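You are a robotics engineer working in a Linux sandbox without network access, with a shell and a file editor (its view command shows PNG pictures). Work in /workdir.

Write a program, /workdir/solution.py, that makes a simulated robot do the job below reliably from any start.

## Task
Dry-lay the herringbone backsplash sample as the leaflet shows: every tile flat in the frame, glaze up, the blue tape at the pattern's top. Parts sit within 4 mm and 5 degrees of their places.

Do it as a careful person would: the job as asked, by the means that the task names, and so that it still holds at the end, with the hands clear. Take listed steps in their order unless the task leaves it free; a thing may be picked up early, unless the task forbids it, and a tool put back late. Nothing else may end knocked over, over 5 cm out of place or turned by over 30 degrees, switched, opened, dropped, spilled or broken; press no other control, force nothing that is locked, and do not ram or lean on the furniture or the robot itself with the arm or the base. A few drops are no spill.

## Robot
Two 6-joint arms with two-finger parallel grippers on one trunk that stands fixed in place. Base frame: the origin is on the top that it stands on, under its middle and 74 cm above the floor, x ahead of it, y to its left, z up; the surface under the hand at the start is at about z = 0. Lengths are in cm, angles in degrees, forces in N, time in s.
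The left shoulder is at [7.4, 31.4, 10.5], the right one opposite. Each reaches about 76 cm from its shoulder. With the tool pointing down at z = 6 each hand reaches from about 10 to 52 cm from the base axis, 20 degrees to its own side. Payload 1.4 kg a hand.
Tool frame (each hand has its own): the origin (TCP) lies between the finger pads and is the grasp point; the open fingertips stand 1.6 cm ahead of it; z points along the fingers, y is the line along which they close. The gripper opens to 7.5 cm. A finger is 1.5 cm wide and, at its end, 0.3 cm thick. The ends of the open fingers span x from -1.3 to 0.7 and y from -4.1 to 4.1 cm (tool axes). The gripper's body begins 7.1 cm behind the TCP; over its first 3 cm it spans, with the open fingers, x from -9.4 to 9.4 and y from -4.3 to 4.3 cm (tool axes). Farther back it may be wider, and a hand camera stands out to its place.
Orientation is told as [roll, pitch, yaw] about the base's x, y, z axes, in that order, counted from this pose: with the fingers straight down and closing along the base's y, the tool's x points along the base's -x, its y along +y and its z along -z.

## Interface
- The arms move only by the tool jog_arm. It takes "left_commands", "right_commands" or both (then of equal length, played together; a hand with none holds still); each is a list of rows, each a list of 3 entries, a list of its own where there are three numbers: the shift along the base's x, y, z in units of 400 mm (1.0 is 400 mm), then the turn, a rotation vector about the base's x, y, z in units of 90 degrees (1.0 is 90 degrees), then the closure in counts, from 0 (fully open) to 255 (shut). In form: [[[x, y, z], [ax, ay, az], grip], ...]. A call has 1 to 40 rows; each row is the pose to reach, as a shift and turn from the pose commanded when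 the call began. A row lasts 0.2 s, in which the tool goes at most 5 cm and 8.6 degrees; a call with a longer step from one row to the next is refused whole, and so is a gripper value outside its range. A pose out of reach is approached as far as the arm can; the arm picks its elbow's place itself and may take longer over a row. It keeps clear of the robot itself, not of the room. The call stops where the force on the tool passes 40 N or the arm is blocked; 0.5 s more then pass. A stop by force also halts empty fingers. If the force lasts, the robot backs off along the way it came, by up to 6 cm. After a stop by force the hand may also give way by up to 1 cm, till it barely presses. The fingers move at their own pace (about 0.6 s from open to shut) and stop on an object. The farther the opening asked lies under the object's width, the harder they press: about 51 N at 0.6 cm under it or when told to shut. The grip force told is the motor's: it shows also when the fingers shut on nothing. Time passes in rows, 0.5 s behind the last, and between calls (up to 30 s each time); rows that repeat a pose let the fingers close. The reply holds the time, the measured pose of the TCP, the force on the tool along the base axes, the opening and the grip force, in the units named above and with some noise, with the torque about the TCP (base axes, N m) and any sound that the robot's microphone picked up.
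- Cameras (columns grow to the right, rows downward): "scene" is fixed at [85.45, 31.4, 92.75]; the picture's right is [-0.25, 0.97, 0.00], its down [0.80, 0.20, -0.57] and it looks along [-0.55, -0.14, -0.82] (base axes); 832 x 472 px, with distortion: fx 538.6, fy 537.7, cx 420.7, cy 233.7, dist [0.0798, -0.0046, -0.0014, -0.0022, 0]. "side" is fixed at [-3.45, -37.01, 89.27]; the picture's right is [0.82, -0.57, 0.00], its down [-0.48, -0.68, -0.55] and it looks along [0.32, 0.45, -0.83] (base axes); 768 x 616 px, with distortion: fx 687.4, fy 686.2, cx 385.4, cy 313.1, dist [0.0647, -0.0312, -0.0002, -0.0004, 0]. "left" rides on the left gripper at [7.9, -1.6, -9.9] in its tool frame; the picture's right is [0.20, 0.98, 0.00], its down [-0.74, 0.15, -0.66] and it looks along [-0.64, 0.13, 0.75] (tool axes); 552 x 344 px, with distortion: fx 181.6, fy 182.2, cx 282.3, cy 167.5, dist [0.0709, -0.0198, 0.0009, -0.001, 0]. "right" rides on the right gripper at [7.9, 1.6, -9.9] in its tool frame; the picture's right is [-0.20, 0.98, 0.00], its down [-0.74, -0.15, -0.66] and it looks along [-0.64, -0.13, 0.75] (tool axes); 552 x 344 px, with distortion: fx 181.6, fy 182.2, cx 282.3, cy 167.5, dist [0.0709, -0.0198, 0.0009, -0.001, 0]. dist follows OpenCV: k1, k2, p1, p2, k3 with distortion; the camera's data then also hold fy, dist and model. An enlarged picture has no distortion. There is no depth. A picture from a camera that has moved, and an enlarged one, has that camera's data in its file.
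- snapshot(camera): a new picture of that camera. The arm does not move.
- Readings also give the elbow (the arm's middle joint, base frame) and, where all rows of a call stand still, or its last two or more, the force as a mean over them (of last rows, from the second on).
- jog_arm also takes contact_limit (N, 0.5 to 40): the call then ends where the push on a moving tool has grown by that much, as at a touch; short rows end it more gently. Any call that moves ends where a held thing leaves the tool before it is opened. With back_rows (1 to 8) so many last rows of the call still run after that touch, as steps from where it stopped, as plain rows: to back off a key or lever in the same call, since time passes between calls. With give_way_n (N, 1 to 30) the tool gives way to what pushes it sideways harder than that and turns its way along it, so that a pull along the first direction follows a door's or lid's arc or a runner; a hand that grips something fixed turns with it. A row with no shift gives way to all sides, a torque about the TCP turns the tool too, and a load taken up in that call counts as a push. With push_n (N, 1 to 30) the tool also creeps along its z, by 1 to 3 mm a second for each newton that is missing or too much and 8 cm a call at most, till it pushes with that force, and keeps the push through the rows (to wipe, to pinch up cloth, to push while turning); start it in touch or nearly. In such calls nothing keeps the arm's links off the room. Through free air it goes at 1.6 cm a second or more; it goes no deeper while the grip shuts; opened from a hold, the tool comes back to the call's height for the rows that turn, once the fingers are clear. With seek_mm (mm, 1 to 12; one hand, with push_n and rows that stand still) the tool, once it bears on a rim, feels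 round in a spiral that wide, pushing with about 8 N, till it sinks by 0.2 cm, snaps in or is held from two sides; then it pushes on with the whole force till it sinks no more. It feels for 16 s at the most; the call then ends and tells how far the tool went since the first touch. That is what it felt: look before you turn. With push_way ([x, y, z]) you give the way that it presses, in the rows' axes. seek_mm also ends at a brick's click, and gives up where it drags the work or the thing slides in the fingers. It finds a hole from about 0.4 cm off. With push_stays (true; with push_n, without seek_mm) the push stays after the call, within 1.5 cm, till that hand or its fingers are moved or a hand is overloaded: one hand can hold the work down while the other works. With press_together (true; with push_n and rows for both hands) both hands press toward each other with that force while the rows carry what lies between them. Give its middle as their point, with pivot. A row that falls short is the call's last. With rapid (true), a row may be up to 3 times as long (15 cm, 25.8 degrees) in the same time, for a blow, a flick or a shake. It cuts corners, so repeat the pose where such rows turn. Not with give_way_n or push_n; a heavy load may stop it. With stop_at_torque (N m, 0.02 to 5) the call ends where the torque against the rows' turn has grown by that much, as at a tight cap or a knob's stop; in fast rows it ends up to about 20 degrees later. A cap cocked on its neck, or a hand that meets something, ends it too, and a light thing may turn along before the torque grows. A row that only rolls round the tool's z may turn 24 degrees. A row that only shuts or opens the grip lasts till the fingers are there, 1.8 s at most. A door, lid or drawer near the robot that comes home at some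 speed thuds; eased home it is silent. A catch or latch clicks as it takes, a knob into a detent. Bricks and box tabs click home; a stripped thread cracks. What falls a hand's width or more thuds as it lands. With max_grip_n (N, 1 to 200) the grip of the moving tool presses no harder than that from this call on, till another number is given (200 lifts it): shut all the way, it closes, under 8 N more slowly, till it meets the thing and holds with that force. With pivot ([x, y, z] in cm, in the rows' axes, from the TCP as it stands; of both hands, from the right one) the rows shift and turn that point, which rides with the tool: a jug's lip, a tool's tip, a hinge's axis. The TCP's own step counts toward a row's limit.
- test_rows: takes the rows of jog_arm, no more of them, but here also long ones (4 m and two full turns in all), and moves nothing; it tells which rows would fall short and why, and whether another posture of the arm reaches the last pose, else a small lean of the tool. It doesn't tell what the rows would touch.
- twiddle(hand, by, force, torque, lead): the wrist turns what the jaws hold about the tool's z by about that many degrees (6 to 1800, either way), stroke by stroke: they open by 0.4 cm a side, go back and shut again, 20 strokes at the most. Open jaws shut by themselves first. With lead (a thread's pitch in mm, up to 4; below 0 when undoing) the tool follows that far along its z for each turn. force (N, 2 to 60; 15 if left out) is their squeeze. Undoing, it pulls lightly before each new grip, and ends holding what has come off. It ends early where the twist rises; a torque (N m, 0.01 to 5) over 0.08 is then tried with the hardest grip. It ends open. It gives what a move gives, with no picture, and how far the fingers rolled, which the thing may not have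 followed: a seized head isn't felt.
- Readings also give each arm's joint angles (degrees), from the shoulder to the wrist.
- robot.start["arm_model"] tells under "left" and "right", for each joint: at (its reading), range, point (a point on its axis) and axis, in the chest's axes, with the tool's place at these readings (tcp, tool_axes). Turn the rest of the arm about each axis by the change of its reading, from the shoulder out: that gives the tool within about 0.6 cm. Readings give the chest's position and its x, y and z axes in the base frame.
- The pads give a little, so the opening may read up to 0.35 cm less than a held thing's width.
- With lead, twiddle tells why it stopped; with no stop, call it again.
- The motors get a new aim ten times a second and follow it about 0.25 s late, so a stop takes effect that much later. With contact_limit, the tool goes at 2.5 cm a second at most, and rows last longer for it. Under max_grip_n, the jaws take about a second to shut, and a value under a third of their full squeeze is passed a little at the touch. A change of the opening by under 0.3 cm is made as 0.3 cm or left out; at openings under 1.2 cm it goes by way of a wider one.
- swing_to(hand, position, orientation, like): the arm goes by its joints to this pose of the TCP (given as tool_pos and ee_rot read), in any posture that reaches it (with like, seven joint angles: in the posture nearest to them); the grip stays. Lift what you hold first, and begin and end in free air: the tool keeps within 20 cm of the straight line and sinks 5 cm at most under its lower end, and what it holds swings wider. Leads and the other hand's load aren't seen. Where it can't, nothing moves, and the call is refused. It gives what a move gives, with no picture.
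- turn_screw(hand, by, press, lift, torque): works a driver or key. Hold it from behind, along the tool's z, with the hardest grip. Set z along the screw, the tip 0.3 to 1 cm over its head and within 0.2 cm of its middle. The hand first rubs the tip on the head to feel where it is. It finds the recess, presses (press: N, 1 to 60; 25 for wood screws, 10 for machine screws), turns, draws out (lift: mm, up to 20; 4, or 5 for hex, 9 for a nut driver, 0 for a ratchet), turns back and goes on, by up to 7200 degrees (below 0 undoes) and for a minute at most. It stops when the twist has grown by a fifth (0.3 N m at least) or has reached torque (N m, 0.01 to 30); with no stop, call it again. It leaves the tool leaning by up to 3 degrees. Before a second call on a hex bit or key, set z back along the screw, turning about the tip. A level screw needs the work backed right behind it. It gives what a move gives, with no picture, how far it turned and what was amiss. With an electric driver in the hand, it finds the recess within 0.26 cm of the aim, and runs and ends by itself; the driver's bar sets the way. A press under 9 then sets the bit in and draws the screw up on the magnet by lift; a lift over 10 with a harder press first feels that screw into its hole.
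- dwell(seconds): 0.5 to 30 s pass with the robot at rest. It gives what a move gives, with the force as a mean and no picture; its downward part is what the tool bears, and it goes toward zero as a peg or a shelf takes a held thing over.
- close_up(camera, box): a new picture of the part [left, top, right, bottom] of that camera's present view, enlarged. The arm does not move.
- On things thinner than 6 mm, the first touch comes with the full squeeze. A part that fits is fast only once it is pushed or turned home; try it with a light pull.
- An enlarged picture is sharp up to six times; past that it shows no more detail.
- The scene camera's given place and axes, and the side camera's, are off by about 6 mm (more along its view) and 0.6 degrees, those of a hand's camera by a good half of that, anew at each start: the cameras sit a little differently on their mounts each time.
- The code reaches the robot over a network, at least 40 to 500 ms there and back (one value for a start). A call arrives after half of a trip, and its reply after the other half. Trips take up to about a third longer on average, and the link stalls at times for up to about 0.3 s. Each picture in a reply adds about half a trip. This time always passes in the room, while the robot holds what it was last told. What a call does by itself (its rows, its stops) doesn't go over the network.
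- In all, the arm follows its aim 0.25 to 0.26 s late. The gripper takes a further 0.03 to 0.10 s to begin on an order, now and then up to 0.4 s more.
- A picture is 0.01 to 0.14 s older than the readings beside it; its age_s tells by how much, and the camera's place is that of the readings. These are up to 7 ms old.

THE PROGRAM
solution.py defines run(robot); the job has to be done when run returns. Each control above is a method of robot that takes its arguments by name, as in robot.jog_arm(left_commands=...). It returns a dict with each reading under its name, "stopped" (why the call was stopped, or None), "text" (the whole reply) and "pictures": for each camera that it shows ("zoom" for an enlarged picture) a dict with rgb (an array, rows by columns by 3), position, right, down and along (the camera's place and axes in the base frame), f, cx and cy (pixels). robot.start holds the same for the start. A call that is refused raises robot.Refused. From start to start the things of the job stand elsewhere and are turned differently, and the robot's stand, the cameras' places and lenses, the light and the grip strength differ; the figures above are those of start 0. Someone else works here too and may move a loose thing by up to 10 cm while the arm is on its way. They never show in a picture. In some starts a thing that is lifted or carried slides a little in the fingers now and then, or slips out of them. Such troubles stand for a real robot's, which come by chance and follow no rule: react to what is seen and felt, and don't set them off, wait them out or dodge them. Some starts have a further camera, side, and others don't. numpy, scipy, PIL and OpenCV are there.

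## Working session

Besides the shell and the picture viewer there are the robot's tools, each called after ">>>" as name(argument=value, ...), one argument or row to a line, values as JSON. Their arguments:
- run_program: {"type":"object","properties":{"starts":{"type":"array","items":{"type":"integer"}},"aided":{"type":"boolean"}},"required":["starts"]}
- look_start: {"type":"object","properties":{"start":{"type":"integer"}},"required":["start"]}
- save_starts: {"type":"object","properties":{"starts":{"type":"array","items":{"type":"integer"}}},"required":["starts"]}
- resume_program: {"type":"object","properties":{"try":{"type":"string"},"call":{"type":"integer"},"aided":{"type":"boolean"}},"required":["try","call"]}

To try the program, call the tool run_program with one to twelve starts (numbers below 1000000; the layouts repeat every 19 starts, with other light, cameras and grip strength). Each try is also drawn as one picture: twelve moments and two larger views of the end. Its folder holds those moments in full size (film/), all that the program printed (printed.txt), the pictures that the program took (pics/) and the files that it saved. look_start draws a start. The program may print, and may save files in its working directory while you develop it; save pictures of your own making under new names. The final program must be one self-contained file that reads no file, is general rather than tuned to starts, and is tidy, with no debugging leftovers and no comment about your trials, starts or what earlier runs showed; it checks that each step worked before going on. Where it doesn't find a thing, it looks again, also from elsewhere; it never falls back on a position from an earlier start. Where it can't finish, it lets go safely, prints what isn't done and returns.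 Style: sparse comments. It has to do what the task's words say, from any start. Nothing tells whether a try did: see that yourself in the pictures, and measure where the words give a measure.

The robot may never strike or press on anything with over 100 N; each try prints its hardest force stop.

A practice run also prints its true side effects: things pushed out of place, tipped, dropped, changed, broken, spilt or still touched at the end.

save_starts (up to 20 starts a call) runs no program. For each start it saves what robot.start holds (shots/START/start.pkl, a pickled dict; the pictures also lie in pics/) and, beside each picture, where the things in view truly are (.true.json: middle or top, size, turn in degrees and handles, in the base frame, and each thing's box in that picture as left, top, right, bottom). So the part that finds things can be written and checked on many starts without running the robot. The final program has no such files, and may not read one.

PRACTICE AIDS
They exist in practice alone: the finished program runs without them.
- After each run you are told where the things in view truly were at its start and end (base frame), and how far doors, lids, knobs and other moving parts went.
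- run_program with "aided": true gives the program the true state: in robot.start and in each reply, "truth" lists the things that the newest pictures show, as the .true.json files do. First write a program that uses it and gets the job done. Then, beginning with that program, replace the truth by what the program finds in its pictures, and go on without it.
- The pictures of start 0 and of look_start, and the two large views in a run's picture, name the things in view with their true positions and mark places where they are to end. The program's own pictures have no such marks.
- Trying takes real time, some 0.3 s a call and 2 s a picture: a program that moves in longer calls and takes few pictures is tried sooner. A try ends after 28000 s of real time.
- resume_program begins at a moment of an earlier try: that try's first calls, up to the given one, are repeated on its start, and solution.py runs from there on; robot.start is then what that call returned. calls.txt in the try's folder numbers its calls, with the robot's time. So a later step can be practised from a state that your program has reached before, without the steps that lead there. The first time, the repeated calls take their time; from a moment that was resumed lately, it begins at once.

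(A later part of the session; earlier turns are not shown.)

>>> run_program(
  starts=[8],
)

```text
start 8: the program ran to its end; ended at 45 s after 55 calls; force stops 0; side effects: none; picture: runs/003_start8/film.png
truly, at the start (base frame, cm): tile sample frame middle [31.9, 15.8, 2.1], turned -91.0 degrees; white triangle tile middle [25.8, 52.0, 1.4], turned -17.0 degrees; teal triangle tile middle [49.5, 52.0, 1.4], turned 53.0 degrees; teal cut tile middle [35.1, -25.3, 1.4], turned 141.0 degrees; white cut tile middle [36.4, 38.8, 1.4], turned -91.0 degrees; teal cut tile middle [35.5, -6.2, 1.4], turned -91.0 degrees; teal cut tile middle [43.5, -3.9, 1.4], turned -91.0 degrees; white whole tile middle [28.4, 39.1, 1.4], turned -91.0 degrees; teal cut tile middle [20.4, 37.9, 1.4], turned -91.0 degrees; teal cut tile middle [47.6, -14.5, 1.4], turned -175.0 degrees; white whole tile middle [27.5, -7.4, 1.4], turned -91.0 degrees; teal cut tile middle [19.5, -5.3, 1.4], turned -91.0 degrees; white cut tile middle [44.4, 36.2, 1.4], turned -91.0 degrees; teal triangle tile middle [22.1, -24.1, 1.4], turned -173.0 degrees; teal triangle tile middle [35.6, 55.2, 1.4], turned 156.0 degrees; tile parts board middle [31.9, 15.8, 0.5], turned -91.0 degrees
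truly, at the end (base frame, cm): tile sample frame middle [31.9, 15.8, 2.1], turned -91.0 degrees; white triangle tile middle [25.8, 52.0, 1.4], turned -17.0 degrees; teal triangle tile middle [49.5, 52.0, 1.4], turned 53.0 degrees; teal cut tile middle [35.1, -25.3, 1.4], turned 141.0 degrees; white cut tile middle [36.4, 38.8, 1.4], turned -91.0 degrees; teal cut tile middle [35.5, -6.2, 1.4], turned -91.0 degrees; teal cut tile middle [43.5, -3.9, 1.4], turned -91.0 degrees; white whole tile middle [28.4, 39.1, 1.4], turned -91.0 degrees; teal cut tile middle [20.4, 37.9, 1.4], turned -91.0 degrees; teal cut tile middle [47.6, -14.5, 1.4], turned -175.0 degrees; white whole tile middle [27.5, -7.4, 1.4], turned -91.0 degrees; teal cut tile middle [19.5, -5.3, 1.4], turned -91.0 degrees; white cut tile middle [44.4, 36.2, 1.4], turned -91.0 degrees; teal triangle tile middle [22.1, -24.1, 1.4], turned -173.0 degrees; teal triangle tile middle [35.6, 55.2, 1.4], turned 156.0 degrees; tile parts board middle [31.9, 15.8, 0.5], turned -91.0 degrees
, -0.6, -0.6] 7.49 [] None 0.6
[0.  0.  0.2] [0. 0. 0.] 0 -> 39.2 [31.54, 15.51, 11.66] [0.2, 0.2, 0.1] [25.9, 13.5, 0.0, 91.4, 75.4, 90.1, 26.0] [0.1, -0.2, -2.3] 7.49 [] None 0.54
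[0.  0.  0.2] [0. 0. 0.] 0 -> 40.1 [31.58, 15.46, 11.97] [0.2, 0.2, 0.1] [25.9, 13.5, 0.0, 90.7, 76.0, 90.1, 26.0] [3.8, -1.5, 1.4] 7.49 [] None 0.79
[0.  0.  0.2] [0. 0. 0.] 0 -> 40.9 [31.59, 15.53, 12.1] [0.2, 0.2, 0.2] [25.8, 13.5, 0.0, 90.4, 76.4, 90.1, 26.0] [-0.4, 0.3, -0.9] 7.49 [] None 0.53
[0.  0.  0.2] [0. 0. 0.] 0 -> 41.7 [31.61, 15.49, 12.39] [0.2, 0.1, 0.1] [25.9, 13.5, 0.0, 89.7, 76.9, 90.1, 26.0] [-2.3, 1.1, -1.7] 7.49 [] None 0.54
[0.  0.  0.2] [0. 0. 0.] 0 -> 42.6 [31.6, 15.49, 12.59] [0.2, 0.1, 0.2] [25.8, 13.5, 0.0, 89.3, 77.4, 90.1, 26.0] [-1.7, 1.1, -1.4] 7.49 [] None 0.63
[0.  0.  0.2] [0. 0. 0.] 0 -> 43.4 [31.57, 15.48, 12.78] [0.2, 0.2, 0.1] [25.9, 13.5, 0.0, 88.8, 77.9, 90.1, 26.0] [-3.8, 1.9, -1.6] 7.49 [] None 0.58
0.48324036598205566 taken dict_keys(['stopped', 'text', 'taken', 'pictures'])
0.3589317798614502 2.04 times; it has an f, cx and cy of its own {'position': array([23.68, 13.77, 22.77]), 'right': array([-0.205 ,  0.9788,  0.0032]), 'down': array([0.7396, 0.1527, 0.6555]), 'along': array([ 0.6411,  0.1368, -0.7552]), 'f': 369.9, 'cx': 260.9, 'cy': 329.0, 'age_s': 0.101, 'rgb': (347, 552, 3)}
0.7293796539306641 time: 44.8
left_tool_pos: [31.58, 15.47, 12.79]
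left_ee_rot: [0.2, 0.1, 0.1]
left_wrist_force: [-0.5, 0.4, -0.8]
left_mean force: [-1.45, 1.32, -1.16]
left_moment: [-0.05, 0.02, -0.05]
left_finger_gap: 7.49
left_grasp_force: 0.0
left_joint angles: [25.9, 13.5, 0.0, 88.8, 77.9, 90.1, 26.0]
left_elbow: [13.42, 26.4, 36.2]
right_tool_pos: [39.9, -29.81, 13.07]
right_ee_rot: [0.2, -0.2, -0.1]
right_wrist_force: [0.1, -0.2, -0.8]
right_mean force: [0.06, -0.01, -0.05]
right_moment: [0.03, -0.02, 0.02]
right_finger_gap: 7.49
right_grasp_force: 0.0
right_joint angles: [0.2, 24.9, 0.0, 72.7, 82.1, 89.8, 0.3]
right_elbow: [19.1, -30.0, 34.4]
chest position: [0.01, 0.01, 10.51]
chest axes: [[1.0, 0.0, 0.0], [0.0, 1.0, 0.0], [0.0, 0.0, 1.0]]
0.6739246845245361 {'stopped': None, 'text': 'left hand would fall short: row 2, 3 (row 2: joint 6 at its end (1 is at the shoulder); short by 0.2 cm and 75.0 degrees; no clear posture reaches the last pose from here)', 'left hand would fall short': 'row 2, 3 (row 2: joint 6 at its end (1 is at the shoulder); short by 0.2 cm and 75.0 degrees; no clear posture reaches the last pose from here)', 'pictures': {}}
```

```bash
cd /workdir; cat runs/003_start8/printed.txt | head -80 | cut -c1-260; ls runs/003_start8/pics
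```

```text
/workdir/runs/003_start8 ['.link', 'solution.py', 'printed.txt', 'pics'] ['Refused', '_answer', '_n', 'start']
[24.59, 48.95, 13.21] [0.5, 0.1, 0.2] [-39.3, 5.4, 0.0, 97.4, 77.0, 90.4, -39.1]
[0. 0. 0.] [0. 0. 0.] 0 -> 0.8 [24.58, 48.96, 13.21] [0.5, 0.1, 0.3] [-39.3, 5.4, 0.0, 97.4, 77.0, 90.5, -39.1] [0.1, 0.2, -0.2] 7.49 [] None 0.63
time: 0.8
left_tool_pos: [24.58, 48.96, 13.21]
left_ee_rot: [0.5, 0.1, 0.3]
left_wrist_force: [0.1, 0.2, -0.2]
left_mean force: [0.28, 0.23, 0.05]
left_moment: [-0.01, -0.01, 0.02]
left_finger_gap: 7.49
left_grasp_force: 0.1
left_joint angles: [-39.3, 5.4, 0.0, 97.4, 77.0, 90.5, -39.1]
left_elbow: [9.49, 32.81, 36.8]
right_tool_pos: [39.9, -29.81, 13.08]
right_ee_rot: [0.2, -0.2, -0.1]
right_wrist_force: [0.3, 0.6, -0.2]
right_mean force: [-0.26, -0.09, -0.03]
right_moment: [0.0, 0.03, 0.0]
right_finger_gap: 7.49
right_grasp_force: 0.1
right_joint angles: [0.2, 24.9, 0.0, 72.7, 82.1, 89.8, 0.3]
right_elbow: [19.1, -30.0, 34.4]
left joints allow a turn about the tool's z of: [80.0, -170.0]
chest position: [0.01, 0.01, 10.51]
chest axes: [[1.0, 0.0, 0.0], [0.0, 1.0, 0.0], [0.0, 0.0, 1.0]]
dict_keys(['stopped', 'text', 'time', 'left_tool_pos', 'left_ee_rot', 'left_wrist_force', 'left_mean force', 'left_moment', 'left_finger_gap', 'left_grasp_force', 'left_joint angles', 'left_elbow', 'right_tool_pos', 'right_ee_rot', 'right_wrist_force', 'right_
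[  7.41 -32.95  -1.21] [0. 0. 0.] 0 -> 3.2 [31.89, 15.92, 11.94] [0.1, 0.2, 0.1] [24.9, 13.8, 0.0, 90.4, 76.1, 90.0, 25.0] [-3.3, 2.3, -2.3] 7.49 [] None 1.68
[0. 0. 0.] [0. 0. 0.] 0 -> 4.6 [31.98, 15.89, 11.97] [0.1, 0.1, 0.1] [24.9, 13.9, 0.0, 90.2, 76.0, 90.1, 25.0] [-2.0, 0.5, -1.2] 7.49 [] None 0.9
[0.1 0.  0. ] [0. 0. 0.] 0 -> 5.4 [32.07, 15.81, 11.99] [0.1, 0.1, 0.1] [25.0, 14.1, 0.0, 89.9, 76.1, 90.1, 25.0] [-3.7, 1.5, -1.8] 7.49 [] None 0.54
[0.1 0.  0. ] [0. 0. 0.] 0 -> 6.2 [32.23, 15.82, 12.02] [0.1, 0.1, 0.2] [24.8, 14.4, 0.0, 89.4, 76.3, 90.1, 25.0] [-2.4, 1.2, -1.6] 7.49 [] None 0.87
[0.1 0.  0. ] [0. 0. 0.] 0 -> 7.0 [32.31, 15.9, 12.02] [0.1, 0.1, 0.3] [24.7, 14.5, 0.0, 89.3, 76.3, 90.1, 25.0] [-2.7, 0.0, -1.5] 7.49 [] None 0.58
[0.1 0.  0. ] [0. 0. 0.] 0 -> 7.8 [32.37, 15.83, 12.02] [0.1, 0.1, 0.3] [24.7, 14.8, 0.0, 89.0, 76.4, 90.1, 25.0] [-2.8, 0.8, -0.6] 7.49 [] None 0.59
[0.1 0.  0. ] [0. 0. 0.] 0 -> 8.7 [32.48, 15.9, 12.0] [0.1, 0.1, 0.3] [24.5, 14.9, 0.0, 88.9, 76.4, 90.1, 24.9] [-2.5, 0.0, -1.5] 7.49 [] None 0.58
[0.1 0.  0. ] [0. 0. 0.] 0 -> 9.5 [32.55, 15.83, 11.99] [0.1, 0.1, 0.3] [24.6, 15.1, 0.0, 88.6, 76.4, 90.1, 24.9] [-2.8, 1.3, -0.7] 7.49 [] None 0.59
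[-0.1  0.   0. ] [0. 0. 0.] 0 -> 10.3 [32.56, 15.83, 11.99] [0.1, 0.1, 0.3] [24.6, 15.1, 0.0, 88.6, 76.4, 90.1, 24.9] [-2.2, 1.0, -0.8] 7.49 [] None 0.59
[-0.1  0.   0. ] [0. 0. 0.] 0 -> 11.1 [32.45, 15.86, 11.98] [0.2, 0.2, 0.3] [24.6, 15.0, 0.0, 88.9, 76.4, 90.1, 24.9] [1.4, -0.4, -0.3] 7.49 [] None 0.55
[-0.1  0.   0. ] [0. 0. 0.] 0 -> 11.9 [32.31, 15.92, 11.94] [0.2, 0.3, 0.2] [24.7, 14.7, 0.0, 89.2, 76.4, 90.1, 24.9] [1.7, -2.3, 1.1] 7.49 [] None 0.82
[-0.1  0.   0. ] [0. 0. 0.] 0 -> 12.7 [32.29, 15.92, 12.02] [0.2, 0.2, 0.2] [24.7, 14.6, 0.0, 89.3, 76.4, 90.1, 24.9] [1.4, -1.6, 1.1] 7.49 [] None 0.54
[-0.1  0.   0. ] [0. 0. 0.] 0 -> 13.5 [32.14, 15.95, 12.0] [0.2, 0.3, 0.2] [24.7, 14.3, 0.0, 89.6, 76.4, 90.1, 24.9] [2.2, -1.2, 1.1] 7.49 [] None 0.54
[-0.1  0.   0. ] [0. 0. 0.] 0 -> 14.3 [31.99, 15.94, 12.01] [0.2, 0.3, 0.1] [24.8, 14.1, 0.0, 89.9, 76.4, 90.1, 25.0] [1.9, -0.2, 1.3] 7.49 [] None 0.57
[-0.1  0.   0. ] [0. 0. 0.] 0 -> 15.1 [31.89, 15.96, 11.99] [0.2, 0.3, 0.1] [24.9, 13.9, 0.0, 90.2, 76.4, 90.1, 25.0] [3.0, -1.6, 1.1] 7.49 [] None 0.61
[-0.1  0.   0. ] [0. 0. 0.] 0 -> 15.9 [31.78, 16.02, 11.99] [0.3, 0.4, 0.1] [24.9, 13.6, 0.0, 90.5, 76.3, 90.1, 25.0] [1.4, -1.8, 0.9] 7.49 [] None 0.57
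[-0.1  0.   0. ] [0. 0. 0.] 0 -> 16.7 [31.71, 15.96, 11.99] [0.3, 0.4, 0.1] [25.0, 13.6, 0.0, 90.6, 76.3, 90.1, 25.1] [2.5, 0.7, 1.8] 7.49 [] None 0.56
[-0.1  0.   0. ] [0. 0. 0.] 0 -> 17.5 [31.57, 16.02, 11.96] [0.3, 0.4, 0.1] [25.1, 13.3, 0.0, 91.0, 76.2, 90.1, 25.1] [2.8, -1.6, 0.7] 7.49 [] None 0.82
[0.  0.1 0. ] [0. 0. 0.] 0 -> 18.3 [31.57, 16.04, 11.95] [0.3, 0.4, 0.1] [25.0, 13.3, 0.0, 91.0, 76.2, 90.1, 25.1] [2.7, -0.4, 1.6] 7.49 [] None 0.55
[0.  0.1 0. ] [0. 0. 0.] 0 -> 19.1 [31.52, 16.09, 11.94] [0.3, 0.4, 0.2] [24.9, 13.1, 0.0, 91.3, 76.1, 90.1, 25.1] [3.2, -0.9, 1.3] 7.49 [] None 0.55
[0.  0.1 0. ] [0. 0. 0.] 0 -> 19.9 [31.53, 16.21, 11.93] [0.3, 0.4, 0.3] [24.7, 13.0, 0.0, 91.5, 76.1, 90.1, 25.0] [2.2, -0.8, 0.3] 7.49 [] None 0.64
[0.  0.1 0. ] [0. 0. 0.] 0 -> 20.7 [31.53, 16.32, 11.94] [0.3, 0.4, 0.3] [24.6, 12.9, 0.0, 91.6, 76.0, 90.1, 24.9] [1.8, -1.6, 0.7] 7.49 [] None 0.54
[0.  0.1 0. ] [0. 0. 0.] 0 -> 21.5 [31.54, 16.42, 11.92] [0.3, 0.4, 0.4] [24.4, 12.8, 0.0, 91.7, 76.0, 90.1, 24.8] [1.7, -1.1, 0.8] 7.49 [] None 0.55
[0.  0.1 0. ] [0. 0. 0.] 0 -> 22.3 [31.56, 16.45, 11.91] [0.3, 0.4, 0.4] [24.3, 12.8, 0.0, 91.7, 76.0, 90.1, 24.7] [-0.1, -1.0, -1.0] 7.49 [] None 0.51
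[ 0.  -0.1  0. ] [0. 0. 0.] 0 -> 23.1 [31.56, 16.45, 11.92] [0.3, 0.4, 0.4] [24.3, 12.8, 0.0, 91.7, 76.0, 90.1, 24.7] [0.5, -0.7, -0.5] 7.49 [] None 0.81
[ 0.  -0.1  0. ] [0. 0. 0.] 0 -> 23.9 [31.56, 16.33, 11.98] [0.3, 0.3, 0.2] [24.6, 12.8, 0.0, 91.5, 76.1, 90.1, 24.7] [3.2, -0.8, 0.9] 7.49 [] None 0.55
[ 0.  -0.1  0. ] [0. 0. 0.] 0 -> 24.8 [31.64, 16.28, 12.0] [0.2, 0.3, 0.1] [24.6, 13.0, 0.0, 91.3, 76.1, 90.1, 24.8] [-2.0, 1.4, -0.3] 7.49 [] None 0.53
[ 0.  -0.1  0. ] [0. 0. 0.] 0 -> 25.6 [31.62, 16.1, 12.01] [0.2, 0.2, 0.1] [24.9, 13.1, 0.0, 91.1, 76.1, 90.1, 25.0] [-3.1, 1.8, -2.1] 7.49 [] None 0.53
[ 0.  -0.1  0. ] [0. 0. 0.] 0 -> 26.4 [31.59, 16.05, 11.96] [0.2, 0.2, 0.1] [25.0, 13.1, 0.0, 91.3, 76.0, 90.1, 25.1] [0.1, 0.7, 1.2] 7.49 [] None 0.54
[ 0.  -0.1  0. ] [0. 0. 0.] 0 -> 27.2 [31.55, 16.0, 11.97] [0.2, 0.2, 0.1] [25.1, 13.1, 0.0, 91.2, 76.0, 90.1, 25.2] [0.0, 0.6, 0.1] 7.49 [] None 0.53
[ 0.  -0.1  0. ] [0. 0. 0.] 0 -> 28.0 [31.64, 15.84, 11.96] [0.2, 0.2, 0.1] [25.3, 13.3, 0.0, 90.9, 76.0, 90.1, 25.4] [-1.4, 1.3, -0.6] 7.49 [] None 0.54
[ 0.  -0.1  0. ] [0. 0. 0.] 0 -> 28.8 [31.62, 15.8, 11.96] [0.2, 0.2, 0.1] [25.4, 13.3, 0.0, 90.9, 76.0, 90.1, 25.5] [-1.6, 0.6, 0.0] 7.49 [] None 0.77
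[ 0.  -0.1  0. ] [0. 0. 0.] 0 -> 29.6 [31.56, 15.7, 11.92] [0.2, 0.2, 0.1] [25.5, 13.3, 0.0, 91.0, 75.9, 90.1, 25.6] [0.5, -0.1, 1.5] 7.49 [] None 0.54
[ 0.  -0.1  0. ] [0. 0. 0.] 0 -> 30.4 [31.58, 15.58, 11.93] [0.2, 0.2, 0.1] [25.7, 13.5, 0.0, 90.8, 76.0, 90.1, 25.8] [-1.4, 1.9, -1.6] 7.49 [] None 0.51
[ 0.   0.  -0.2] [0. 0. 0.] 0 -> 31.2 [31.62, 15.59, 11.79] [0.2, 0.2, 0.1] [25.7, 13.5, 0.0, 91.1, 75.7, 90.1, 25.8] [0.7, 0.9, 1.0] 7.49 [] None 0.5
[ 0.   0.  -0.2] [0. 0. 0.] 0 -> 32.0 [31.51, 15.56, 11.65] [0.3, 0.3, 0.1] [25.8, 13.5, 0.0, 91.4, 75.5, 90.1, 25.9] [1.2, -0.2, 0.4] 7.49 [] None 0.55
[ 0.   0.  -0.2] [0. 0. 0.] 0 -> 32.8 [31.5, 15.56, 11.34] [0.3, 0.4, 0.2] [25.8, 13.5, 0.0, 92.1, 74.8, 90.1, 25.9] [-3.4, 2.1, -0.5] 7.49 [] None 0.54
[ 0.   0.  -0.2] [0. 0. 0.] 0 -> 33.6 [31.5, 15.55, 11.26] [0.3, 0.3, 0.2] [25.8, 13.5, 0.0, 92.3, 74.6, 90.1, 26.0] [0.1, -0.3, 1.0] 7.49 [] None 0.57
[ 0.   0.  -0.2] [0. 0. 0.] 0 -> 34.4 [31.53, 15.56, 11.06] [0.2, 0.3, 0.2] [25.8, 13.5, 0.0, 92.7, 74.1, 90.1, 26.0] [0.3, 0.5, 1.1] 7.49 [] None 0.83
[ 0.   0.  -0.2] [0. 0. 0.] 0 -> 35.2 [31.51, 15.59, 10.89] [0.2, 0.3, 0.2] [25.8, 13.5, 0.0, 93.2, 73.7, 90.1, 26.0] [0.5, -0.4, 2.3] 7.49 [] None 0.54
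[0.  0.  0.2] [0. 0. 0.] 0 -> 36.0 [31.55, 15.57, 10.98] [0.2, 0.2, 0.2] [25.8, 13.5, 0.0, 93.0, 73.8, 90.1, 26.0] [-1.8, 1.0, -1.7] 7.49 [] None 0.54
[0.  0.  0.2] [0. 0. 0.] 0 -> 36.8 [31.59, 15.55, 11.17] [0.2, 0.1, 0.2] [25.7, 13.5, 0.0, 92.5, 74.2, 90.1, 26.0] [0.0, 0.1, 0.2] 7.49 [] None 0.53
[0.  0.  0.2] [0. 0. 0.] 0 -> 37.6 [31.64, 15.5, 11.3] [0.2, 0.1, 0.2] [25.8, 13.6, 0.0, 92.1, 74.5, 90.1, 26.0] [-2.6, 1.7, -1.8] 7.49 [] None 0.6
[0.  0.  0.2] [0. 0. 0.] 0 -> 38.5 [31.59, 15.51, 11.53] [0.2, 0.2, 0.2] [25.8, 13.5, 0.0, 91.6, 75.1, 90.1, 26.0] [-1.4, -0.6, -0.6] 7.49 [] None 0.6
[0.  0.  0.2] [0. 0. 0.] 0 -> 39.2 [31.54, 15.51, 11.66] [0.2, 0.2, 0.1] [25.9, 13.5, 0.0, 91.4, 75.4, 90.1, 26.0] [0.1, -0.2, -2.3] 7.49 [] None 0.54
[0.  0.  0.2] [0. 0. 0.] 0 -> 40.1 [31.58, 15.46, 11.97] [0.2, 0.2, 0.1] [25.9, 13.5, 0.0, 90.7, 76.0, 90.1, 26.0] [3.8, -1.5, 1.4] 7.49 [] None 0.79
[0.  0.  0.2] [0. 0. 0.] 0 -> 40.9 [31.59, 15.53, 12.1] [0.2, 0.2, 0.2] [25.8, 13.5, 0.0, 90.4, 76.4, 90.1, 26.0] [-0.4, 0.3, -0.9] 7.49 [] None 0.53
[0.  0.  0.2] [0. 0. 0.] 0 -> 41.7 [31.61, 15.49, 12.39] [0.2, 0.1, 0.1] [25.9, 13.5, 0.0, 89.7, 76.9, 90.1, 26.0] [-2.3, 1.1, -1.7] 7.49 [] None 0.54
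[0.  0.  0.2] [0. 0. 0.] 0 -> 42.6 [31.6, 15.49, 12.59] [0.2, 0.1, 0.2] [25.8, 13.5, 0.0, 89.3, 77.4, 90.1, 26.0] [-1.7, 1.1, -1.4] 7.49 [] None 0.63
[0.  0.  0.2] [0. 0. 0.] 0 -> 43.4 [31.57, 15.48, 12.78] [0.2, 0.2, 0.1] [25.9, 13.5, 0.0, 88.8, 77.9, 90.1, 26.0] [-3.8, 1.9, -1.6] 7.49 [] None 0.58
0.48324036598205566 taken dict_keys(['stopped', 'text', 'taken', 'pictures'])
0.3589317798614502 2.04 times; it has an f, cx and cy of its own {'position': array([23.68, 13.77, 22.77]), 'right': array([-0.205 ,  0.9788,  0.0032]), 'down': array([0.7396, 0.1527, 0.6555]), 'along': array([ 0.6411,  0.1368, -0.7552]), 'f': 369.9, 'cx': 260
0.7293796539306641 time: 44.8
left_tool_pos: [31.58, 15.47, 12.79]
000_left.json
000_left.png
000_right.json
000_right.png
000_scene.json
000_scene.png
000_side.json
000_side.png
059_left.json
059_left.png
060_zoom.json
060_zoom.png
```

```bash
cd /workdir; cat > dev.py <<'EOF'
import numpy as np, cv2, pickle, time, os
from scipy.spatial.transform import Rotation as Rot
R0=np.diag([-1.,1,-1])
def rpy(a): return Rot.from_euler('xyz',a,degrees=True).as_matrix()@R0
class Arm:
    def __init__(s,robot,side):
        s.robot,s.side=robot,side; s.r=robot.start
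        s.p=np.array(s.r[side+'_tool_pos'],float); s.R=rpy(s.r[side+'_ee_rot']); s.g=0
    def go(s,p=None,e=None,g=None,hold=0,step=4.,R=None,**kw):
        p=s.p if p is None else np.array(p,float)
        R=(s.R if e is None else rpy(e)) if R is None else R
        s.g=s.g if g is None else g
        sh=p-s.p; rv=Rot.from_matrix(R@s.R.T).as_rotvec(degrees=True)
        n=int(max(1,np.ceil(np.linalg.norm(sh)/step),np.ceil(np.linalg.norm(rv)/8)))
        rows=[[list(sh*(i+1)/n/40),list(rv*(i+1)/n/90),s.g] for i in range(n)]
        rows+=[rows[-1]]*hold
        s.r=r=s.robot.jog_arm(**{s.side+'_commands':rows},**kw)
        s.p,s.R=p,R
        h=s.side
        print(np.round(p,2),e,s.g,'->',r['time'],r[h+'_tool_pos'],r[h+'_ee_rot'],r[h+'_joint angles'],r[h+'_wrist_force'],r[h+'_finger_gap'],r[h+'_grasp_force'],r['stopped'])
        return r
    def pic(s,box=None):
        if box is None: p=s.robot.snapshot(camera=s.side)['pictures'][s.side]
        else: p=s.robot.close_up(camera=s.side,box=box)['pictures']['zoom']
        return p
EOF
cat dev.py > solution.py; cat >> solution.py <<'EOF'
def run(robot):
    fr=[t for t in robot.start['truth'] if t['name']=='tile sample frame'][0]
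    print(robot.start['truth'][:2])
    cx,cy,_=fr['centre']
    A=Arm(robot,'left' if cy>0 else 'right')
    sg=1 if cy>0 else -1
    log=[]
    def rec(tag):
        log.append(dict(tag=tag,r={k:v for k,v in A.r.items() if k!='pictures'},p=A.p.copy(),R=A.R.copy(),pic=A.pic()))
    A.go([cx,cy,16],[0,0,0])
    for (dx,dy,z,yaw) in [(0,0,16,0),(4,0,16,0),(4,0,10,0),(4,0,7,0),(6,5,7,0),(6,-5,7,0),(-2,-5,7,0),(-2,5,7,0),(0,0,10,0),(0,0,10,30),(0,0,10,60),(0,0,10,30),(0,0,10,0),(0,0,10,-30),(0,0,10,-60),(0,0,10,-90),(0,0,10,-120),(0,0,10,-90),(0,0,10,-45),(0,0,10,0)]:
        A.go([cx+dx,cy+dy,z],[0,0,yaw*sg]); rec('pose')
    A.go([cx+2,cy,7],[0,0,0])
    for g in (0,60,90,120,170,220,255):
        A.go(g=g,hold=2); rec('grip')
        log[-1]['zoom']=A.pic([176,60,396,197])
    pickle.dump(dict(log=log,frame=fr,model=robot.start['arm_model'],side=A.side),open('log.pkl','wb'))
EOF
```

```text
(no output)
```

>>> run_program(
  starts=[8,1,6],
  aided=true,
)

```text
start 8: the program ran to its end; ended at 44 s after 63 calls; force stops 0; side effects: none; picture: runs/004_start8/film.png
truly, at the start (base frame, cm): tile sample frame middle [31.9, 15.8, 2.1], turned -91.0 degrees; white triangle tile middle [25.8, 52.0, 1.4], turned -17.0 degrees; teal triangle tile middle [49.5, 52.0, 1.4], turned 53.0 degrees; teal cut tile middle [35.1, -25.3, 1.4], turned 141.0 degrees; white cut tile middle [36.4, 38.8, 1.4], turned -91.0 degrees; teal cut tile middle [35.5, -6.2, 1.4], turned -91.0 degrees; teal cut tile middle [43.5, -3.9, 1.4], turned -91.0 degrees; white whole tile middle [28.4, 39.1, 1.4], turned -91.0 degrees; teal cut tile middle [20.4, 37.9, 1.4], turned -91.0 degrees; teal cut tile middle [47.6, -14.5, 1.4], turned -175.0 degrees; white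 whole tile middle [27.5, -7.4, 1.4], turned -91.0 degrees; teal cut tile middle [19.5, -5.3, 1.4], turned -91.0 degrees; white cut tile middle [44.4, 36.2, 1.4], turned -91.0 degrees; teal triangle tile middle [22.1, -24.1, 1.4], turned -173.0 degrees; teal triangle tile middle [35.6, 55.2, 1.4], turned 156.0 degrees; tile parts board middle [31.9, 15.8, 0.5], turned -91.0 degrees
truly, at the end (base frame, cm): tile sample frame middle [31.9, 15.8, 2.1], turned -91.0 degrees; white triangle tile middle [25.8, 52.0, 1.4], turned -17.0 degrees; teal triangle tile middle [49.5, 52.0, 1.4], turned 53.0 degrees; teal cut tile middle [35.1, -25.3, 1.4], turned 141.0 degrees; white cut tile middle [36.4, 38.8, 1.4], turned -91.0 degrees; teal cut tile middle [35.5, -6.2, 1.4], turned -91.0 degrees; teal cut tile middle [43.5, -3.9, 1.4], turned -91.0 degrees; white whole tile middle [28.4, 39.1, 1.4], turned -91.0 degrees; teal cut tile middle [20.4, 37.9, 1.4], turned -91.0 degrees; teal cut tile middle [47.6, -14.5, 1.4], turned -175.0 degrees; white whole tile middle [27.5, -7.4, 1.4], turned -91.0 degrees; teal cut tile middle [19.5, -5.3, 1.4], turned -91.0 degrees; white cut tile middle [44.4, 36.2, 1.4], turned -91.0 degrees; teal triangle tile middle [22.1, -24.1, 1.4], turned -173.0 degrees; teal triangle tile middle [35.6, 55.2, 1.4], turned 156.0 degrees; tile parts board middle [31.9, 15.8, 0.5], turned -91.0 degrees
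> 17.4 [31.94, 15.86, 9.98] [-0.1, -0.1, 30.3] [21.8, 10.7, 0.0, 98.6, 70.6, 90.0, 52.1] [-3.1, 1.6, -0.8] 7.49 0.1 None
[31.9 15.8 10. ] [0, 0, 0] 0 -> 18.9 [31.85, 15.85, 9.99] [0.0, -0.2, 0.4] [25.0, 13.6, 0.0, 95.0, 71.3, 90.0, 25.4] [-2.7, 1.6, -1.8] 7.49 0.1 None
[31.9 15.8 10. ] [0, 0, -30] 0 -> 20.5 [31.91, 15.84, 9.94] [0.0, -0.3, -29.7] [28.8, 14.6, 0.0, 93.8, 71.3, 90.0, -0.9] [-2.9, 0.7, -0.7] 7.49 0.2 None
[31.9 15.8 10. ] [0, 0, -60] 0 -> 22.1 [31.91, 15.78, 9.89] [-0.1, 0.3, -59.6] [32.6, 14.0, 0.0, 94.8, 71.5, 90.1, -26.9] [-1.3, 1.8, -1.6] 7.49 0.1 None
[31.9 15.8 10. ] [0, 0, -90] 0 -> 23.6 [31.9, 15.81, 9.91] [-0.2, 0.2, -89.8] [35.7, 10.7, 0.0, 98.8, 70.8, 90.0, -54.1] [2.2, -1.4, 1.3] 7.49 0.2 None
[31.9 15.8 10. ] [0, 0, -120] 0 -> 25.2 [31.92, 15.85, 9.87] [-0.3, 0.0, -119.9] [37.1, 6.1, 0.0, 104.1, 70.1, 90.0, -82.7] [2.3, -1.2, 1.1] 7.49 0.1 None
[31.9 15.8 10. ] [0, 0, -90] 0 -> 26.7 [31.99, 15.84, 9.97] [0.1, -0.1, -90.3] [35.5, 10.4, 0.0, 99.0, 70.5, 90.0, -54.8] [-2.8, 1.3, -0.3] 7.49 0.1 None
[31.9 15.8 10. ] [0, 0, -45] 0 -> 28.7 [31.93, 15.73, 9.95] [0.0, -0.2, -45.3] [30.9, 14.5, 0.0, 94.0, 71.3, 90.0, -14.4] [-2.3, 1.4, -1.4] 7.49 0.0 None
[31.9 15.8 10. ] [0, 0, 0] 0 -> 30.7 [31.87, 15.86, 9.93] [0.0, 0.0, -0.1] [25.1, 13.7, 0.0, 95.0, 71.2, 90.0, 25.0] [-3.0, 1.3, -2.3] 7.49 0.1 None
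[33.9 15.8  7. ] [0, 0, 0] 0 -> 31.6 [33.89, 15.85, 6.95] [-0.1, -0.2, 0.1] [23.7, 18.4, 0.0, 95.7, 65.6, 90.0, 23.8] [0.1, -0.2, 1.3] 7.49 0.0 None
[33.9 15.8  7. ] None 0 -> 32.9 [33.86, 15.85, 6.93] [0.0, -0.2, 0.1] [23.7, 18.4, 0.0, 95.8, 65.6, 90.0, 23.8] [-0.4, -0.1, 0.6] 7.49 0.0 None
[33.9 15.8  7. ] None 60 -> 34.6 [33.85, 15.88, 6.87] [0.0, -0.1, 0.1] [23.7, 18.4, 0.0, 95.9, 65.5, 90.1, 23.8] [-0.3, -0.2, 0.9] 5.7 0.0 None
[33.9 15.8  7. ] None 90 -> 36.5 [33.89, 15.8, 6.86] [0.0, -0.1, 0.1] [23.7, 18.6, 0.0, 95.7, 65.6, 90.1, 23.8] [-2.3, 1.3, -0.7] 4.9 0.0 None
[33.9 15.8  7. ] None 120 -> 38.2 [33.89, 15.8, 6.86] [0.0, -0.1, 0.1] [23.7, 18.6, 0.0, 95.8, 65.6, 90.1, 23.8] [-0.4, 0.4, 0.1] 4.0 0.1 None
[33.9 15.8  7. ] None 170 -> 40.0 [33.89, 15.81, 6.86] [0.0, -0.1, 0.1] [23.7, 18.6, 0.0, 95.8, 65.6, 90.1, 23.8] [-0.7, -0.9, 0.7] 2.5 0.1 None
[33.9 15.8  7. ] None 220 -> 41.8 [33.89, 15.81, 6.86] [0.0, -0.1, 0.1] [23.7, 18.6, 0.0, 95.8, 65.6, 90.1, 23.8] [-0.1, 0.9, -0.4] 0.99 0.1 None
[33.9 15.8  7. ] None 255 -> 43.6 [33.89, 15.81, 6.86] [0.0, -0.1, 0.1] [23.7, 18.6, 0.0, 95.8, 65.6, 90.1, 23.8] [0.6, -0.1, 0.0] 0.0 41.5 None

start 1: the program ran to its end; ended at 46 s after 63 calls; force stops 0; side effects: none; picture: runs/004_start1/film.png
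truly, at the start (base frame, cm): tile sample frame middle [34.5, 14.5, 2.1], turned -90.0 degrees; white triangle tile middle [24.2, 58.6, 1.4], turned 60.0 degrees; teal triangle tile middle [53.9, 48.3, 0.9], turned -114.0 degrees; teal cut tile middle [40.3, -27.1, 1.4], turned 9.0 degrees; white cut tile middle [38.5, 37.7, 1.4], turned -90.0 degrees; teal cut tile middle [38.5, -7.4, 1.4], turned -90.0 degrees; teal cut tile middle [46.5, -4.9, 1.4], turned -90.0 degrees; white whole tile middle [30.5, 37.7, 1.4], turned -90.0 degrees; teal cut tile middle [17.7, 37.1, 1.4], turned -67.0 degrees; teal cut tile middle [46.5, -15.3, 1.4], turned -90.0 degrees; white whole tile middle [30.5, -8.7, 1.4], turned -90.0 degrees; teal cut tile middle [22.5, -6.8, 1.4], turned -90.0 degrees; white cut tile middle [46.5, 35.2, 1.4], turned -90.0 degrees; teal triangle tile middle [18.5, -21.7, 1.4], turned 91.0 degrees; teal triangle tile middle [43.6, 52.7, 1.4], turned 135.0 degrees; tile parts board middle [34.5, 14.5, 0.5], turned -90.0 degrees
truly, at the end (base frame, cm): tile sample frame middle [34.5, 14.5, 2.1], turned -90.0 degrees; white triangle tile middle [24.2, 58.6, 1.4], turned 60.0 degrees; teal triangle tile middle [53.9, 48.3, 0.9], turned -114.0 degrees; teal cut tile middle [40.3, -27.1, 1.4], turned 9.0 degrees; white cut tile middle [38.5, 37.7, 1.4], turned -90.0 degrees; teal cut tile middle [38.5, -7.4, 1.4], turned -90.0 degrees; teal cut tile middle [46.5, -4.9, 1.4], turned -90.0 degrees; white whole tile middle [30.5, 37.7, 1.4], turned -90.0 degrees; teal cut tile middle [17.7, 37.1, 1.4], turned -67.0 degrees; teal cut tile middle [46.5, -15.3, 1.4], turned -90.0 degrees; white whole tile middle [30.5, -8.7, 1.4], turned -90.0 degrees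; teal cut tile middle [22.5, -6.8, 1.4], turned -90.0 degrees; white cut tile middle [46.5, 35.2, 1.4], turned -90.0 degrees; teal triangle tile middle [18.5, -21.7, 1.4], turned 91.0 degrees; teal triangle tile middle [43.6, 52.7, 1.4], turned 135.0 degrees; tile parts board middle [34.5, 14.5, 0.5], turned -90.0 degrees
17.6 [31.49, 14.5, 9.76] [-0.2, -0.2, 30.2] [24.5, 10.8, 0.0, 98.9, 70.0, 90.1, 54.6] [-4.1, 2.4, -1.9] 7.49 0.1 None
[34.5 14.5 10. ] [0, 0, 0] 0 -> 19.4 [31.51, 14.42, 9.77] [0.0, -0.2, 0.3] [27.5, 14.3, 0.0, 94.7, 70.8, 90.1, 27.8] [3.6, -1.2, 1.2] 7.49 0.0 None
[34.5 14.5 10. ] [0, 0, -30] 0 -> 21.1 [31.54, 14.53, 9.78] [-0.2, -0.2, -29.8] [30.9, 15.5, 0.0, 93.1, 71.2, 89.8, 1.1] [-3.7, 2.4, -1.5] 7.49 0.0 None
[34.5 14.5 10. ] [0, 0, -60] 0 -> 22.7 [31.51, 14.44, 9.79] [-0.1, 0.0, -59.8] [34.9, 14.7, 0.0, 94.2, 71.2, 89.9, -24.9] [2.9, -1.6, 0.6] 7.49 0.1 None
[34.5 14.5 10. ] [0, 0, -90] 0 -> 24.3 [31.4, 14.53, 9.71] [-0.4, 0.0, -89.6] [37.9, 11.6, 0.0, 98.1, 70.6, 89.8, -51.7] [2.2, -1.7, 0.6] 7.49 0.1 None
[34.5 14.5 10. ] [0, 0, -120] 0 -> 26.0 [31.47, 14.41, 9.79] [-0.4, -0.1, -119.8] [39.7, 7.5, 0.0, 102.8, 70.1, 89.8, -80.1] [2.4, -0.8, 1.4] 7.49 0.0 None
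[34.5 14.5 10. ] [0, 0, -90] 0 -> 27.6 [31.48, 14.44, 9.7] [0.0, -0.2, -90.3] [38.0, 11.3, 0.0, 98.4, 70.1, 89.8, -52.2] [-0.4, 0.1, 0.3] 7.49 0.0 None
[34.5 14.5 10. ] [0, 0, -45] 0 -> 29.8 [31.51, 14.36, 9.82] [-0.1, -0.2, -45.0] [33.2, 15.4, 0.0, 93.1, 71.4, 89.9, -11.9] [-2.7, 2.1, -1.8] 7.49 0.0 None
[34.5 14.5 10. ] [0, 0, 0] 0 -> 31.8 [31.54, 14.44, 9.78] [-0.1, 0.2, -0.3] [27.4, 14.6, 0.0, 94.2, 71.3, 89.9, 27.1] [0.9, 0.2, 0.4] 7.49 0.0 None
[36.5 14.5  7. ] [0, 0, 0] 0 -> 32.9 [33.47, 14.68, 6.89] [-0.2, -0.1, -0.1] [25.6, 18.8, 0.0, 95.4, 65.7, 89.9, 25.6] [-1.2, -0.7, 2.0] 7.49 0.0 None
[36.5 14.5  7. ] None 0 -> 34.1 [33.46, 14.68, 6.9] [-0.2, 0.0, 0.0] [25.6, 18.8, 0.0, 95.4, 65.7, 89.9, 25.6] [-0.8, 0.1, 1.2] 7.49 0.0 None
[36.5 14.5  7. ] None 60 -> 36.0 [33.45, 14.68, 6.91] [-0.2, 0.0, 0.0] [25.7, 18.8, 0.0, 95.4, 65.7, 89.9, 25.6] [-0.5, 0.0, -0.1] 5.69 0.0 None
[36.5 14.5  7. ] None 90 -> 37.7 [33.43, 14.67, 6.85] [-0.1, 0.0, -0.1] [25.7, 18.8, 0.0, 95.5, 65.6, 89.9, 25.6] [0.5, 0.0, 1.0] 4.91 0.0 None
[36.5 14.5  7. ] None 120 -> 39.5 [33.48, 14.67, 6.86] [-0.2, 0.0, 0.0] [25.6, 18.9, 0.0, 95.4, 65.7, 89.9, 25.6] [0.3, -0.4, -0.1] 4.02 0.0 None
[36.5 14.5  7. ] None 170 -> 41.4 [33.47, 14.66, 6.86] [-0.2, 0.0, -0.1] [25.7, 18.9, 0.0, 95.4, 65.7, 89.9, 25.6] [-0.3, 0.0, 0.3] 2.5 0.1 None
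[36.5 14.5  7. ] None 220 -> 43.2 [33.47, 14.65, 6.86] [-0.1, 0.0, -0.1] [25.7, 18.9, 0.0, 95.4, 65.7, 89.9, 25.6] [0.2, -1.0, 0.8] 1.01 0.1 None
[36.5 14.5  7. ] None 255 -> 45.2 [33.46, 14.65, 6.86] [-0.1, 0.0, -0.1] [25.7, 18.9, 0.0, 95.4, 65.7, 89.9, 25.6] [0.1, -0.2, 0.1] 0.0 39.6 None

start 6: the program ran to its end; ended at 42 s after 63 calls; force stops 0; side effects: none; picture: runs/004_start6/film.png
truly, at the start (base frame, cm): tile sample frame middle [34.5, -25.5, 2.1], turned -90.0 degrees; white triangle tile middle [26.4, 9.9, 1.4], turned -74.0 degrees; teal triangle tile middle [47.6, 16.5, 1.4], turned 103.0 degrees; teal cut tile middle [38.5, -59.7, 1.4], turned -90.0 degrees; white cut tile middle [38.5, -2.3, 1.4], turned -90.0 degrees; teal cut tile middle [38.5, -47.4, 1.4], turned -90.0 degrees; teal cut tile middle [46.5, -44.9, 1.4], turned -90.0 degrees; white whole tile middle [30.5, -2.3, 1.4], turned -90.0 degrees; teal cut tile middle [22.5, -3.6, 1.4], turned -90.0 degrees; teal cut tile middle [46.5, -55.3, 1.4], turned -90.0 degrees; white whole tile middle [30.5, -48.7, 1.4], turned -90.0 degrees; teal cut tile middle [16.5, -44.2, 1.4], turned -28.0 degrees; white cut tile middle [46.5, -4.8, 1.4], turned -90.0 degrees; teal triangle tile middle [23.8, -61.4, 1.4], turned 136.0 degrees; teal triangle tile middle [40.4, 16.6, 1.4], turned 77.0 degrees; black bar pull middle [23.0, 55.0, 8.5], turned -95.0 degrees
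truly, at the end (base frame, cm): tile sample frame middle [34.5, -25.5, 2.1], turned -90.0 degrees; white triangle tile middle [26.4, 9.9, 1.4], turned -74.0 degrees; teal triangle tile middle [47.6, 16.5, 1.4], turned 103.0 degrees; teal cut tile middle [38.5, -59.7, 1.4], turned -90.0 degrees; white cut tile middle [38.5, -2.3, 1.4], turned -90.0 degrees; teal cut tile middle [38.5, -47.4, 1.4], turned -90.0 degrees; teal cut tile middle [46.5, -44.9, 1.4], turned -90.0 degrees; white whole tile middle [30.5, -2.3, 1.4], turned -90.0 degrees; teal cut tile middle [22.5, -3.6, 1.4], turned -90.0 degrees; teal cut tile middle [46.5, -55.3, 1.4], turned -90.0 degrees; white whole tile middle [30.5, -48.7, 1.4], turned -90.0 degrees; teal cut tile middle [16.5, -44.2, 1.4], turned -28.0 degrees; white cut tile middle [46.5, -4.8, 1.4], turned -90.0 degrees; teal triangle tile middle [23.8, -61.4, 1.4], turned 136.0 degrees; teal triangle tile middle [40.4, 16.6, 1.4], turned 77.0 degrees; tile parts board middle [34.5, -25.5, 0.5], turned -90.0 degrees
, 10.04] [0.0, -0.1, -30.3] [4.1, 11.5, 0.0, 97.6, 70.9, 90.1, 34.3] [-4.2, -1.0, -0.5] 7.5 0.0 None
[ 34.5 -25.5  10. ] [0, 0, 0] 0 -> 18.6 [34.53, -25.5, 10.06] [-0.1, 0.0, -0.2] [7.8, 13.4, 0.0, 95.2, 71.4, 90.1, 8.0] [-2.4, -1.0, -1.5] 7.5 0.1 None
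[ 34.5 -25.5  10. ] [0, 0, 30] 0 -> 20.1 [34.45, -25.54, 10.02] [0.1, 0.2, 29.7] [11.6, 12.9, 0.0, 95.9, 71.4, 90.0, -18.1] [2.0, -0.2, 0.1] 7.5 0.1 None
[ 34.5 -25.5  10. ] [0, 0, 60] 0 -> 21.6 [34.51, -25.58, 9.95] [0.3, 0.2, 59.6] [14.9, 10.6, 0.0, 98.8, 70.9, 89.9, -44.7] [1.3, 0.7, 0.3] 7.5 0.0 None
[ 34.5 -25.5  10. ] [0, 0, 90] 0 -> 23.2 [34.47, -25.5, 9.97] [0.1, 0.1, 89.7] [17.3, 6.2, 0.0, 103.8, 70.2, 90.0, -72.4] [2.3, 0.8, 1.1] 7.5 0.1 None
[ 34.5 -25.5  10. ] [0, 0, 120] 0 -> 24.7 [34.46, -25.53, 9.97] [0.1, 0.0, 119.7] [17.5, 1.2, 0.0, 109.1, 69.8, 90.0, -102.2] [2.1, 0.9, 0.3] 7.5 0.0 None
[ 34.5 -25.5  10. ] [0, 0, 90] 0 -> 26.2 [34.57, -25.51, 9.98] [-0.2, -0.1, 90.2] [17.3, 5.9, 0.0, 104.1, 69.8, 90.0, -72.9] [-3.7, -0.4, -1.4] 7.5 0.0 None
[ 34.5 -25.5  10. ] [0, 0, 45] 0 -> 28.2 [34.52, -25.5, 10.03] [0.1, 0.1, 45.2] [13.5, 11.9, 0.0, 97.1, 71.1, 90.0, -31.7] [-5.2, -0.8, -2.3] 7.5 0.1 None
[ 34.5 -25.5  10. ] [0, 0, 0] 0 -> 30.1 [34.53, -25.52, 10.07] [0.0, -0.3, 0.4] [7.8, 13.1, 0.0, 95.5, 71.1, 90.0, 7.4] [3.8, -0.5, 1.1] 7.5 0.1 None
[ 36.5 -25.5   7. ] [0, 0, 0] 0 -> 31.0 [36.4, -25.46, 6.97] [0.1, -0.3, 0.2] [7.5, 18.1, 0.0, 96.1, 65.5, 90.0, 7.3] [-4.4, 0.1, -1.0] 7.5 0.0 None
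[ 36.5 -25.5   7. ] None 0 -> 32.2 [36.39, -25.46, 6.97] [0.1, -0.3, 0.1] [7.5, 18.1, 0.0, 96.1, 65.5, 90.0, 7.3] [-2.9, -0.6, -0.6] 7.5 0.1 None
[ 36.5 -25.5   7. ] None 60 -> 33.9 [36.42, -25.41, 6.98] [-0.1, 0.0, 0.2] [7.6, 18.4, 0.0, 95.7, 65.9, 90.1, 7.4] [-1.7, 0.1, -0.3] 5.7 0.1 None
[ 36.5 -25.5   7. ] None 90 -> 35.4 [36.44, -25.35, 7.01] [-0.1, 0.0, 0.3] [7.6, 18.4, 0.0, 95.7, 65.9, 90.1, 7.4] [-0.6, -0.4, -0.5] 4.91 0.1 None
[ 36.5 -25.5   7. ] None 120 -> 37.0 [36.45, -25.44, 7.0] [-0.1, 0.0, 0.1] [7.5, 18.4, 0.0, 95.7, 65.9, 90.1, 7.4] [2.1, 0.2, 0.0] 4.0 0.0 None
[ 36.5 -25.5   7. ] None 170 -> 38.7 [36.44, -25.43, 7.0] [-0.1, 0.0, 0.1] [7.5, 18.4, 0.0, 95.7, 65.9, 90.1, 7.4] [-0.6, -0.2, 0.1] 2.51 0.0 None
[ 36.5 -25.5   7. ] None 220 -> 40.4 [36.44, -25.42, 7.0] [-0.1, 0.0, 0.1] [7.5, 18.4, 0.0, 95.7, 65.9, 90.1, 7.4] [-0.4, -0.3, 0.8] 0.99 0.0 None
[ 36.5 -25.5   7. ] None 255 -> 42.1 [36.44, -25.41, 7.0] [-0.1, 0.0, 0.1] [7.6, 18.4, 0.0, 95.7, 65.9, 90.1, 7.4] [0.5, 0.0, -0.1] 0.0 39.2 None
```

```bash
cd /workdir; sed -n 2,12p runs/004_start1/printed.txt | cut -c1-200; python3 -c "
import cv2,numpy as np,pickle
L=pickle.load(open('runs/004_start1/log.pkl','rb'))['log']
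for l in L[:9]:
    print([ (k,v) for k,v in l['r'].items() if 'short' in k or 'reach' in k or 'allow' in k], [x for x in l['r']['text'].split('\n') if not x.startswith(('left_','right_','chest','time'))])
L=pickle.load(open('runs/004_start8/log.pkl','rb'))['log']
g=[L[i]['pic']['rgb'][...,::-1] for i in (0,3,4,10,15,22)]+[L[i]['zoom']['rgb'][:344,:,::-1] for i in (22,24,26)]
cv2.imwrite('viz/z.png',np.vstack([np.hstack(g[i*3:i*3+3]) for i in range(3)]))
"
```

```text
[34.5 14.5 16. ] [0, 0, 0] 0 -> 1.6 [35.01, 14.38, 15.87] [-0.5, -1.0, 0.1] [25.0, 21.5, 0.0, 71.0, 86.4, 89.9, 25.1] [-3.8, 2.1, -3.5] 7.49 0.1 None
[34.5 14.5 16. ] [0, 0, 0] 0 -> 2.5 [35.01, 14.36, 15.88] [-0.6, -1.0, 0.1] [25.0, 21.5, 0.0, 71.0, 86.3, 89.9, 25.1] [-2.3, 1.1, -1.6] 7.49 0.0 None
[38.5 14.5 16. ] [0, 0, 0] 0 -> 3.5 [35.96, 14.39, 15.73] [-0.7, -1.5, 0.2] [24.4, 23.1, 0.0, 69.1, 86.2, 89.9, 24.6] [-6.2, 2.7, -4.2] 7.49 0.0 None
[38.5 14.5 10. ] [0, 0, 0] 0 -> 4.9 [35.4, 14.5, 9.74] [-0.1, -0.1, 0.1] [24.6, 22.1, 0.0, 84.4, 73.4, 89.9, 24.7] [3.9, -1.6, 0.9] 7.49 0.1 None
[38.5 14.5  7. ] [0, 0, 0] 0 -> 6.0 [35.31, 14.58, 6.7] [-0.2, -0.2, 0.1] [24.5, 22.5, 0.0, 90.8, 66.5, 89.9, 24.7] [0.3, -0.3, 0.9] 7.49 0.1 None
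[40.5 19.5  7. ] [0, 0, 0] 0 -> 7.2 [37.19, 19.32, 6.9] [-0.2, -0.3, 0.2] [16.6, 22.5, 0.0, 90.3, 66.9, 89.9, 16.8] [-3.8, 0.9, -0.3] 7.49 0.0 None
[40.5  9.5  7. ] [0, 0, 0] 0 -> 8.7 [37.44, 9.4, 6.99] [-0.3, -0.3, 0.1] [29.8, 32.0, 0.0, 75.9, 71.7, 89.9, 29.9] [-3.4, 1.5, -1.3] 7.49 0.0 None
[32.5  9.5  7. ] [0, 0, 0] 0 -> 10.0 [29.16, 9.54, 6.86] [-0.1, 0.0, 0.0] [36.6, 16.6, 0.0, 98.4, 65.0, 89.9, 36.6] [3.1, -2.6, 0.5] 7.49 0.0 None
[32.5 19.5  7. ] [0, 0, 0] 0 -> 11.4 [29.22, 19.61, 6.91] [-0.1, 0.1, 0.2] [20.5, 6.5, 0.0, 110.6, 63.0, 89.9, 20.7] [3.1, -2.6, 0.5] 7.49 0.0 None
[34.5 14.5 10. ] [0, 0, 0] 0 -> 12.7 [31.6, 14.41, 9.76] [-0.2, -0.2, 0.0] [27.4, 14.4, 0.0, 94.6, 70.8, 89.9, 27.4] [-3.7, 2.1, -0.9] 7.49 0.1 None
[34.5 14.5 10. ] [0, 0, 30] 0 -> 14.4 [31.49, 14.47, 9.73] [0.1, 0.0, 29.9] [24.5, 11.2, 0.0, 98.5, 70.4, 90.1, 54.4] [3.7, -1.0, 0.9] 7.49 0.1 None
[("left joints allow a turn about the tool's z of", [150.0, -90.0])] ["left joints allow a turn about the tool's z of: [150.0, -90.0]"]
[('left hand out of reach, approached as far as the arm can', 'row 1 (row 1: joint 4 at its end (1 is at the shoulder); short by 3.0 cm and 0.0 degrees)'), ("left joints allow a turn about the tool's z of", [150.0, -90.0])] ['left hand out of reach, approached as far as the arm can: row 1 (row 1: joint 4 at its end (1 is at the shoulder); short by 3.0 cm and 0.0 degrees)', "left joints allow a turn about the tool's z of: [150.0, -90.0]"]
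[("left joints allow a turn about the tool's z of", [150.0, -90.0])] ["left joints allow a turn about the tool's z of: [150.0, -90.0]"]
[("left joints allow a turn about the tool's z of", [150.0, -90.0])] ["left joints allow a turn about the tool's z of: [150.0, -90.0]"]
[("left joints allow a turn about the tool's z of", [140.0, -100.0])] ["left joints allow a turn about the tool's z of: [140.0, -100.0]"]
[("left joints allow a turn about the tool's z of", [150.0, -90.0])] ["left joints allow a turn about the tool's z of: [150.0, -90.0]"]
[("left joints allow a turn about the tool's z of", [160.0, -80.0])] ["left joints allow a turn about the tool's z of: [160.0, -80.0]"]
[("left joints allow a turn about the tool's z of", [150.0, -100.0])] ["left joints allow a turn about the tool's z of: [150.0, -100.0]"]
[("left joints allow a turn about the tool's z of", [150.0, -90.0])] ["left joints allow a turn about the tool's z of: [150.0, -90.0]"]
```

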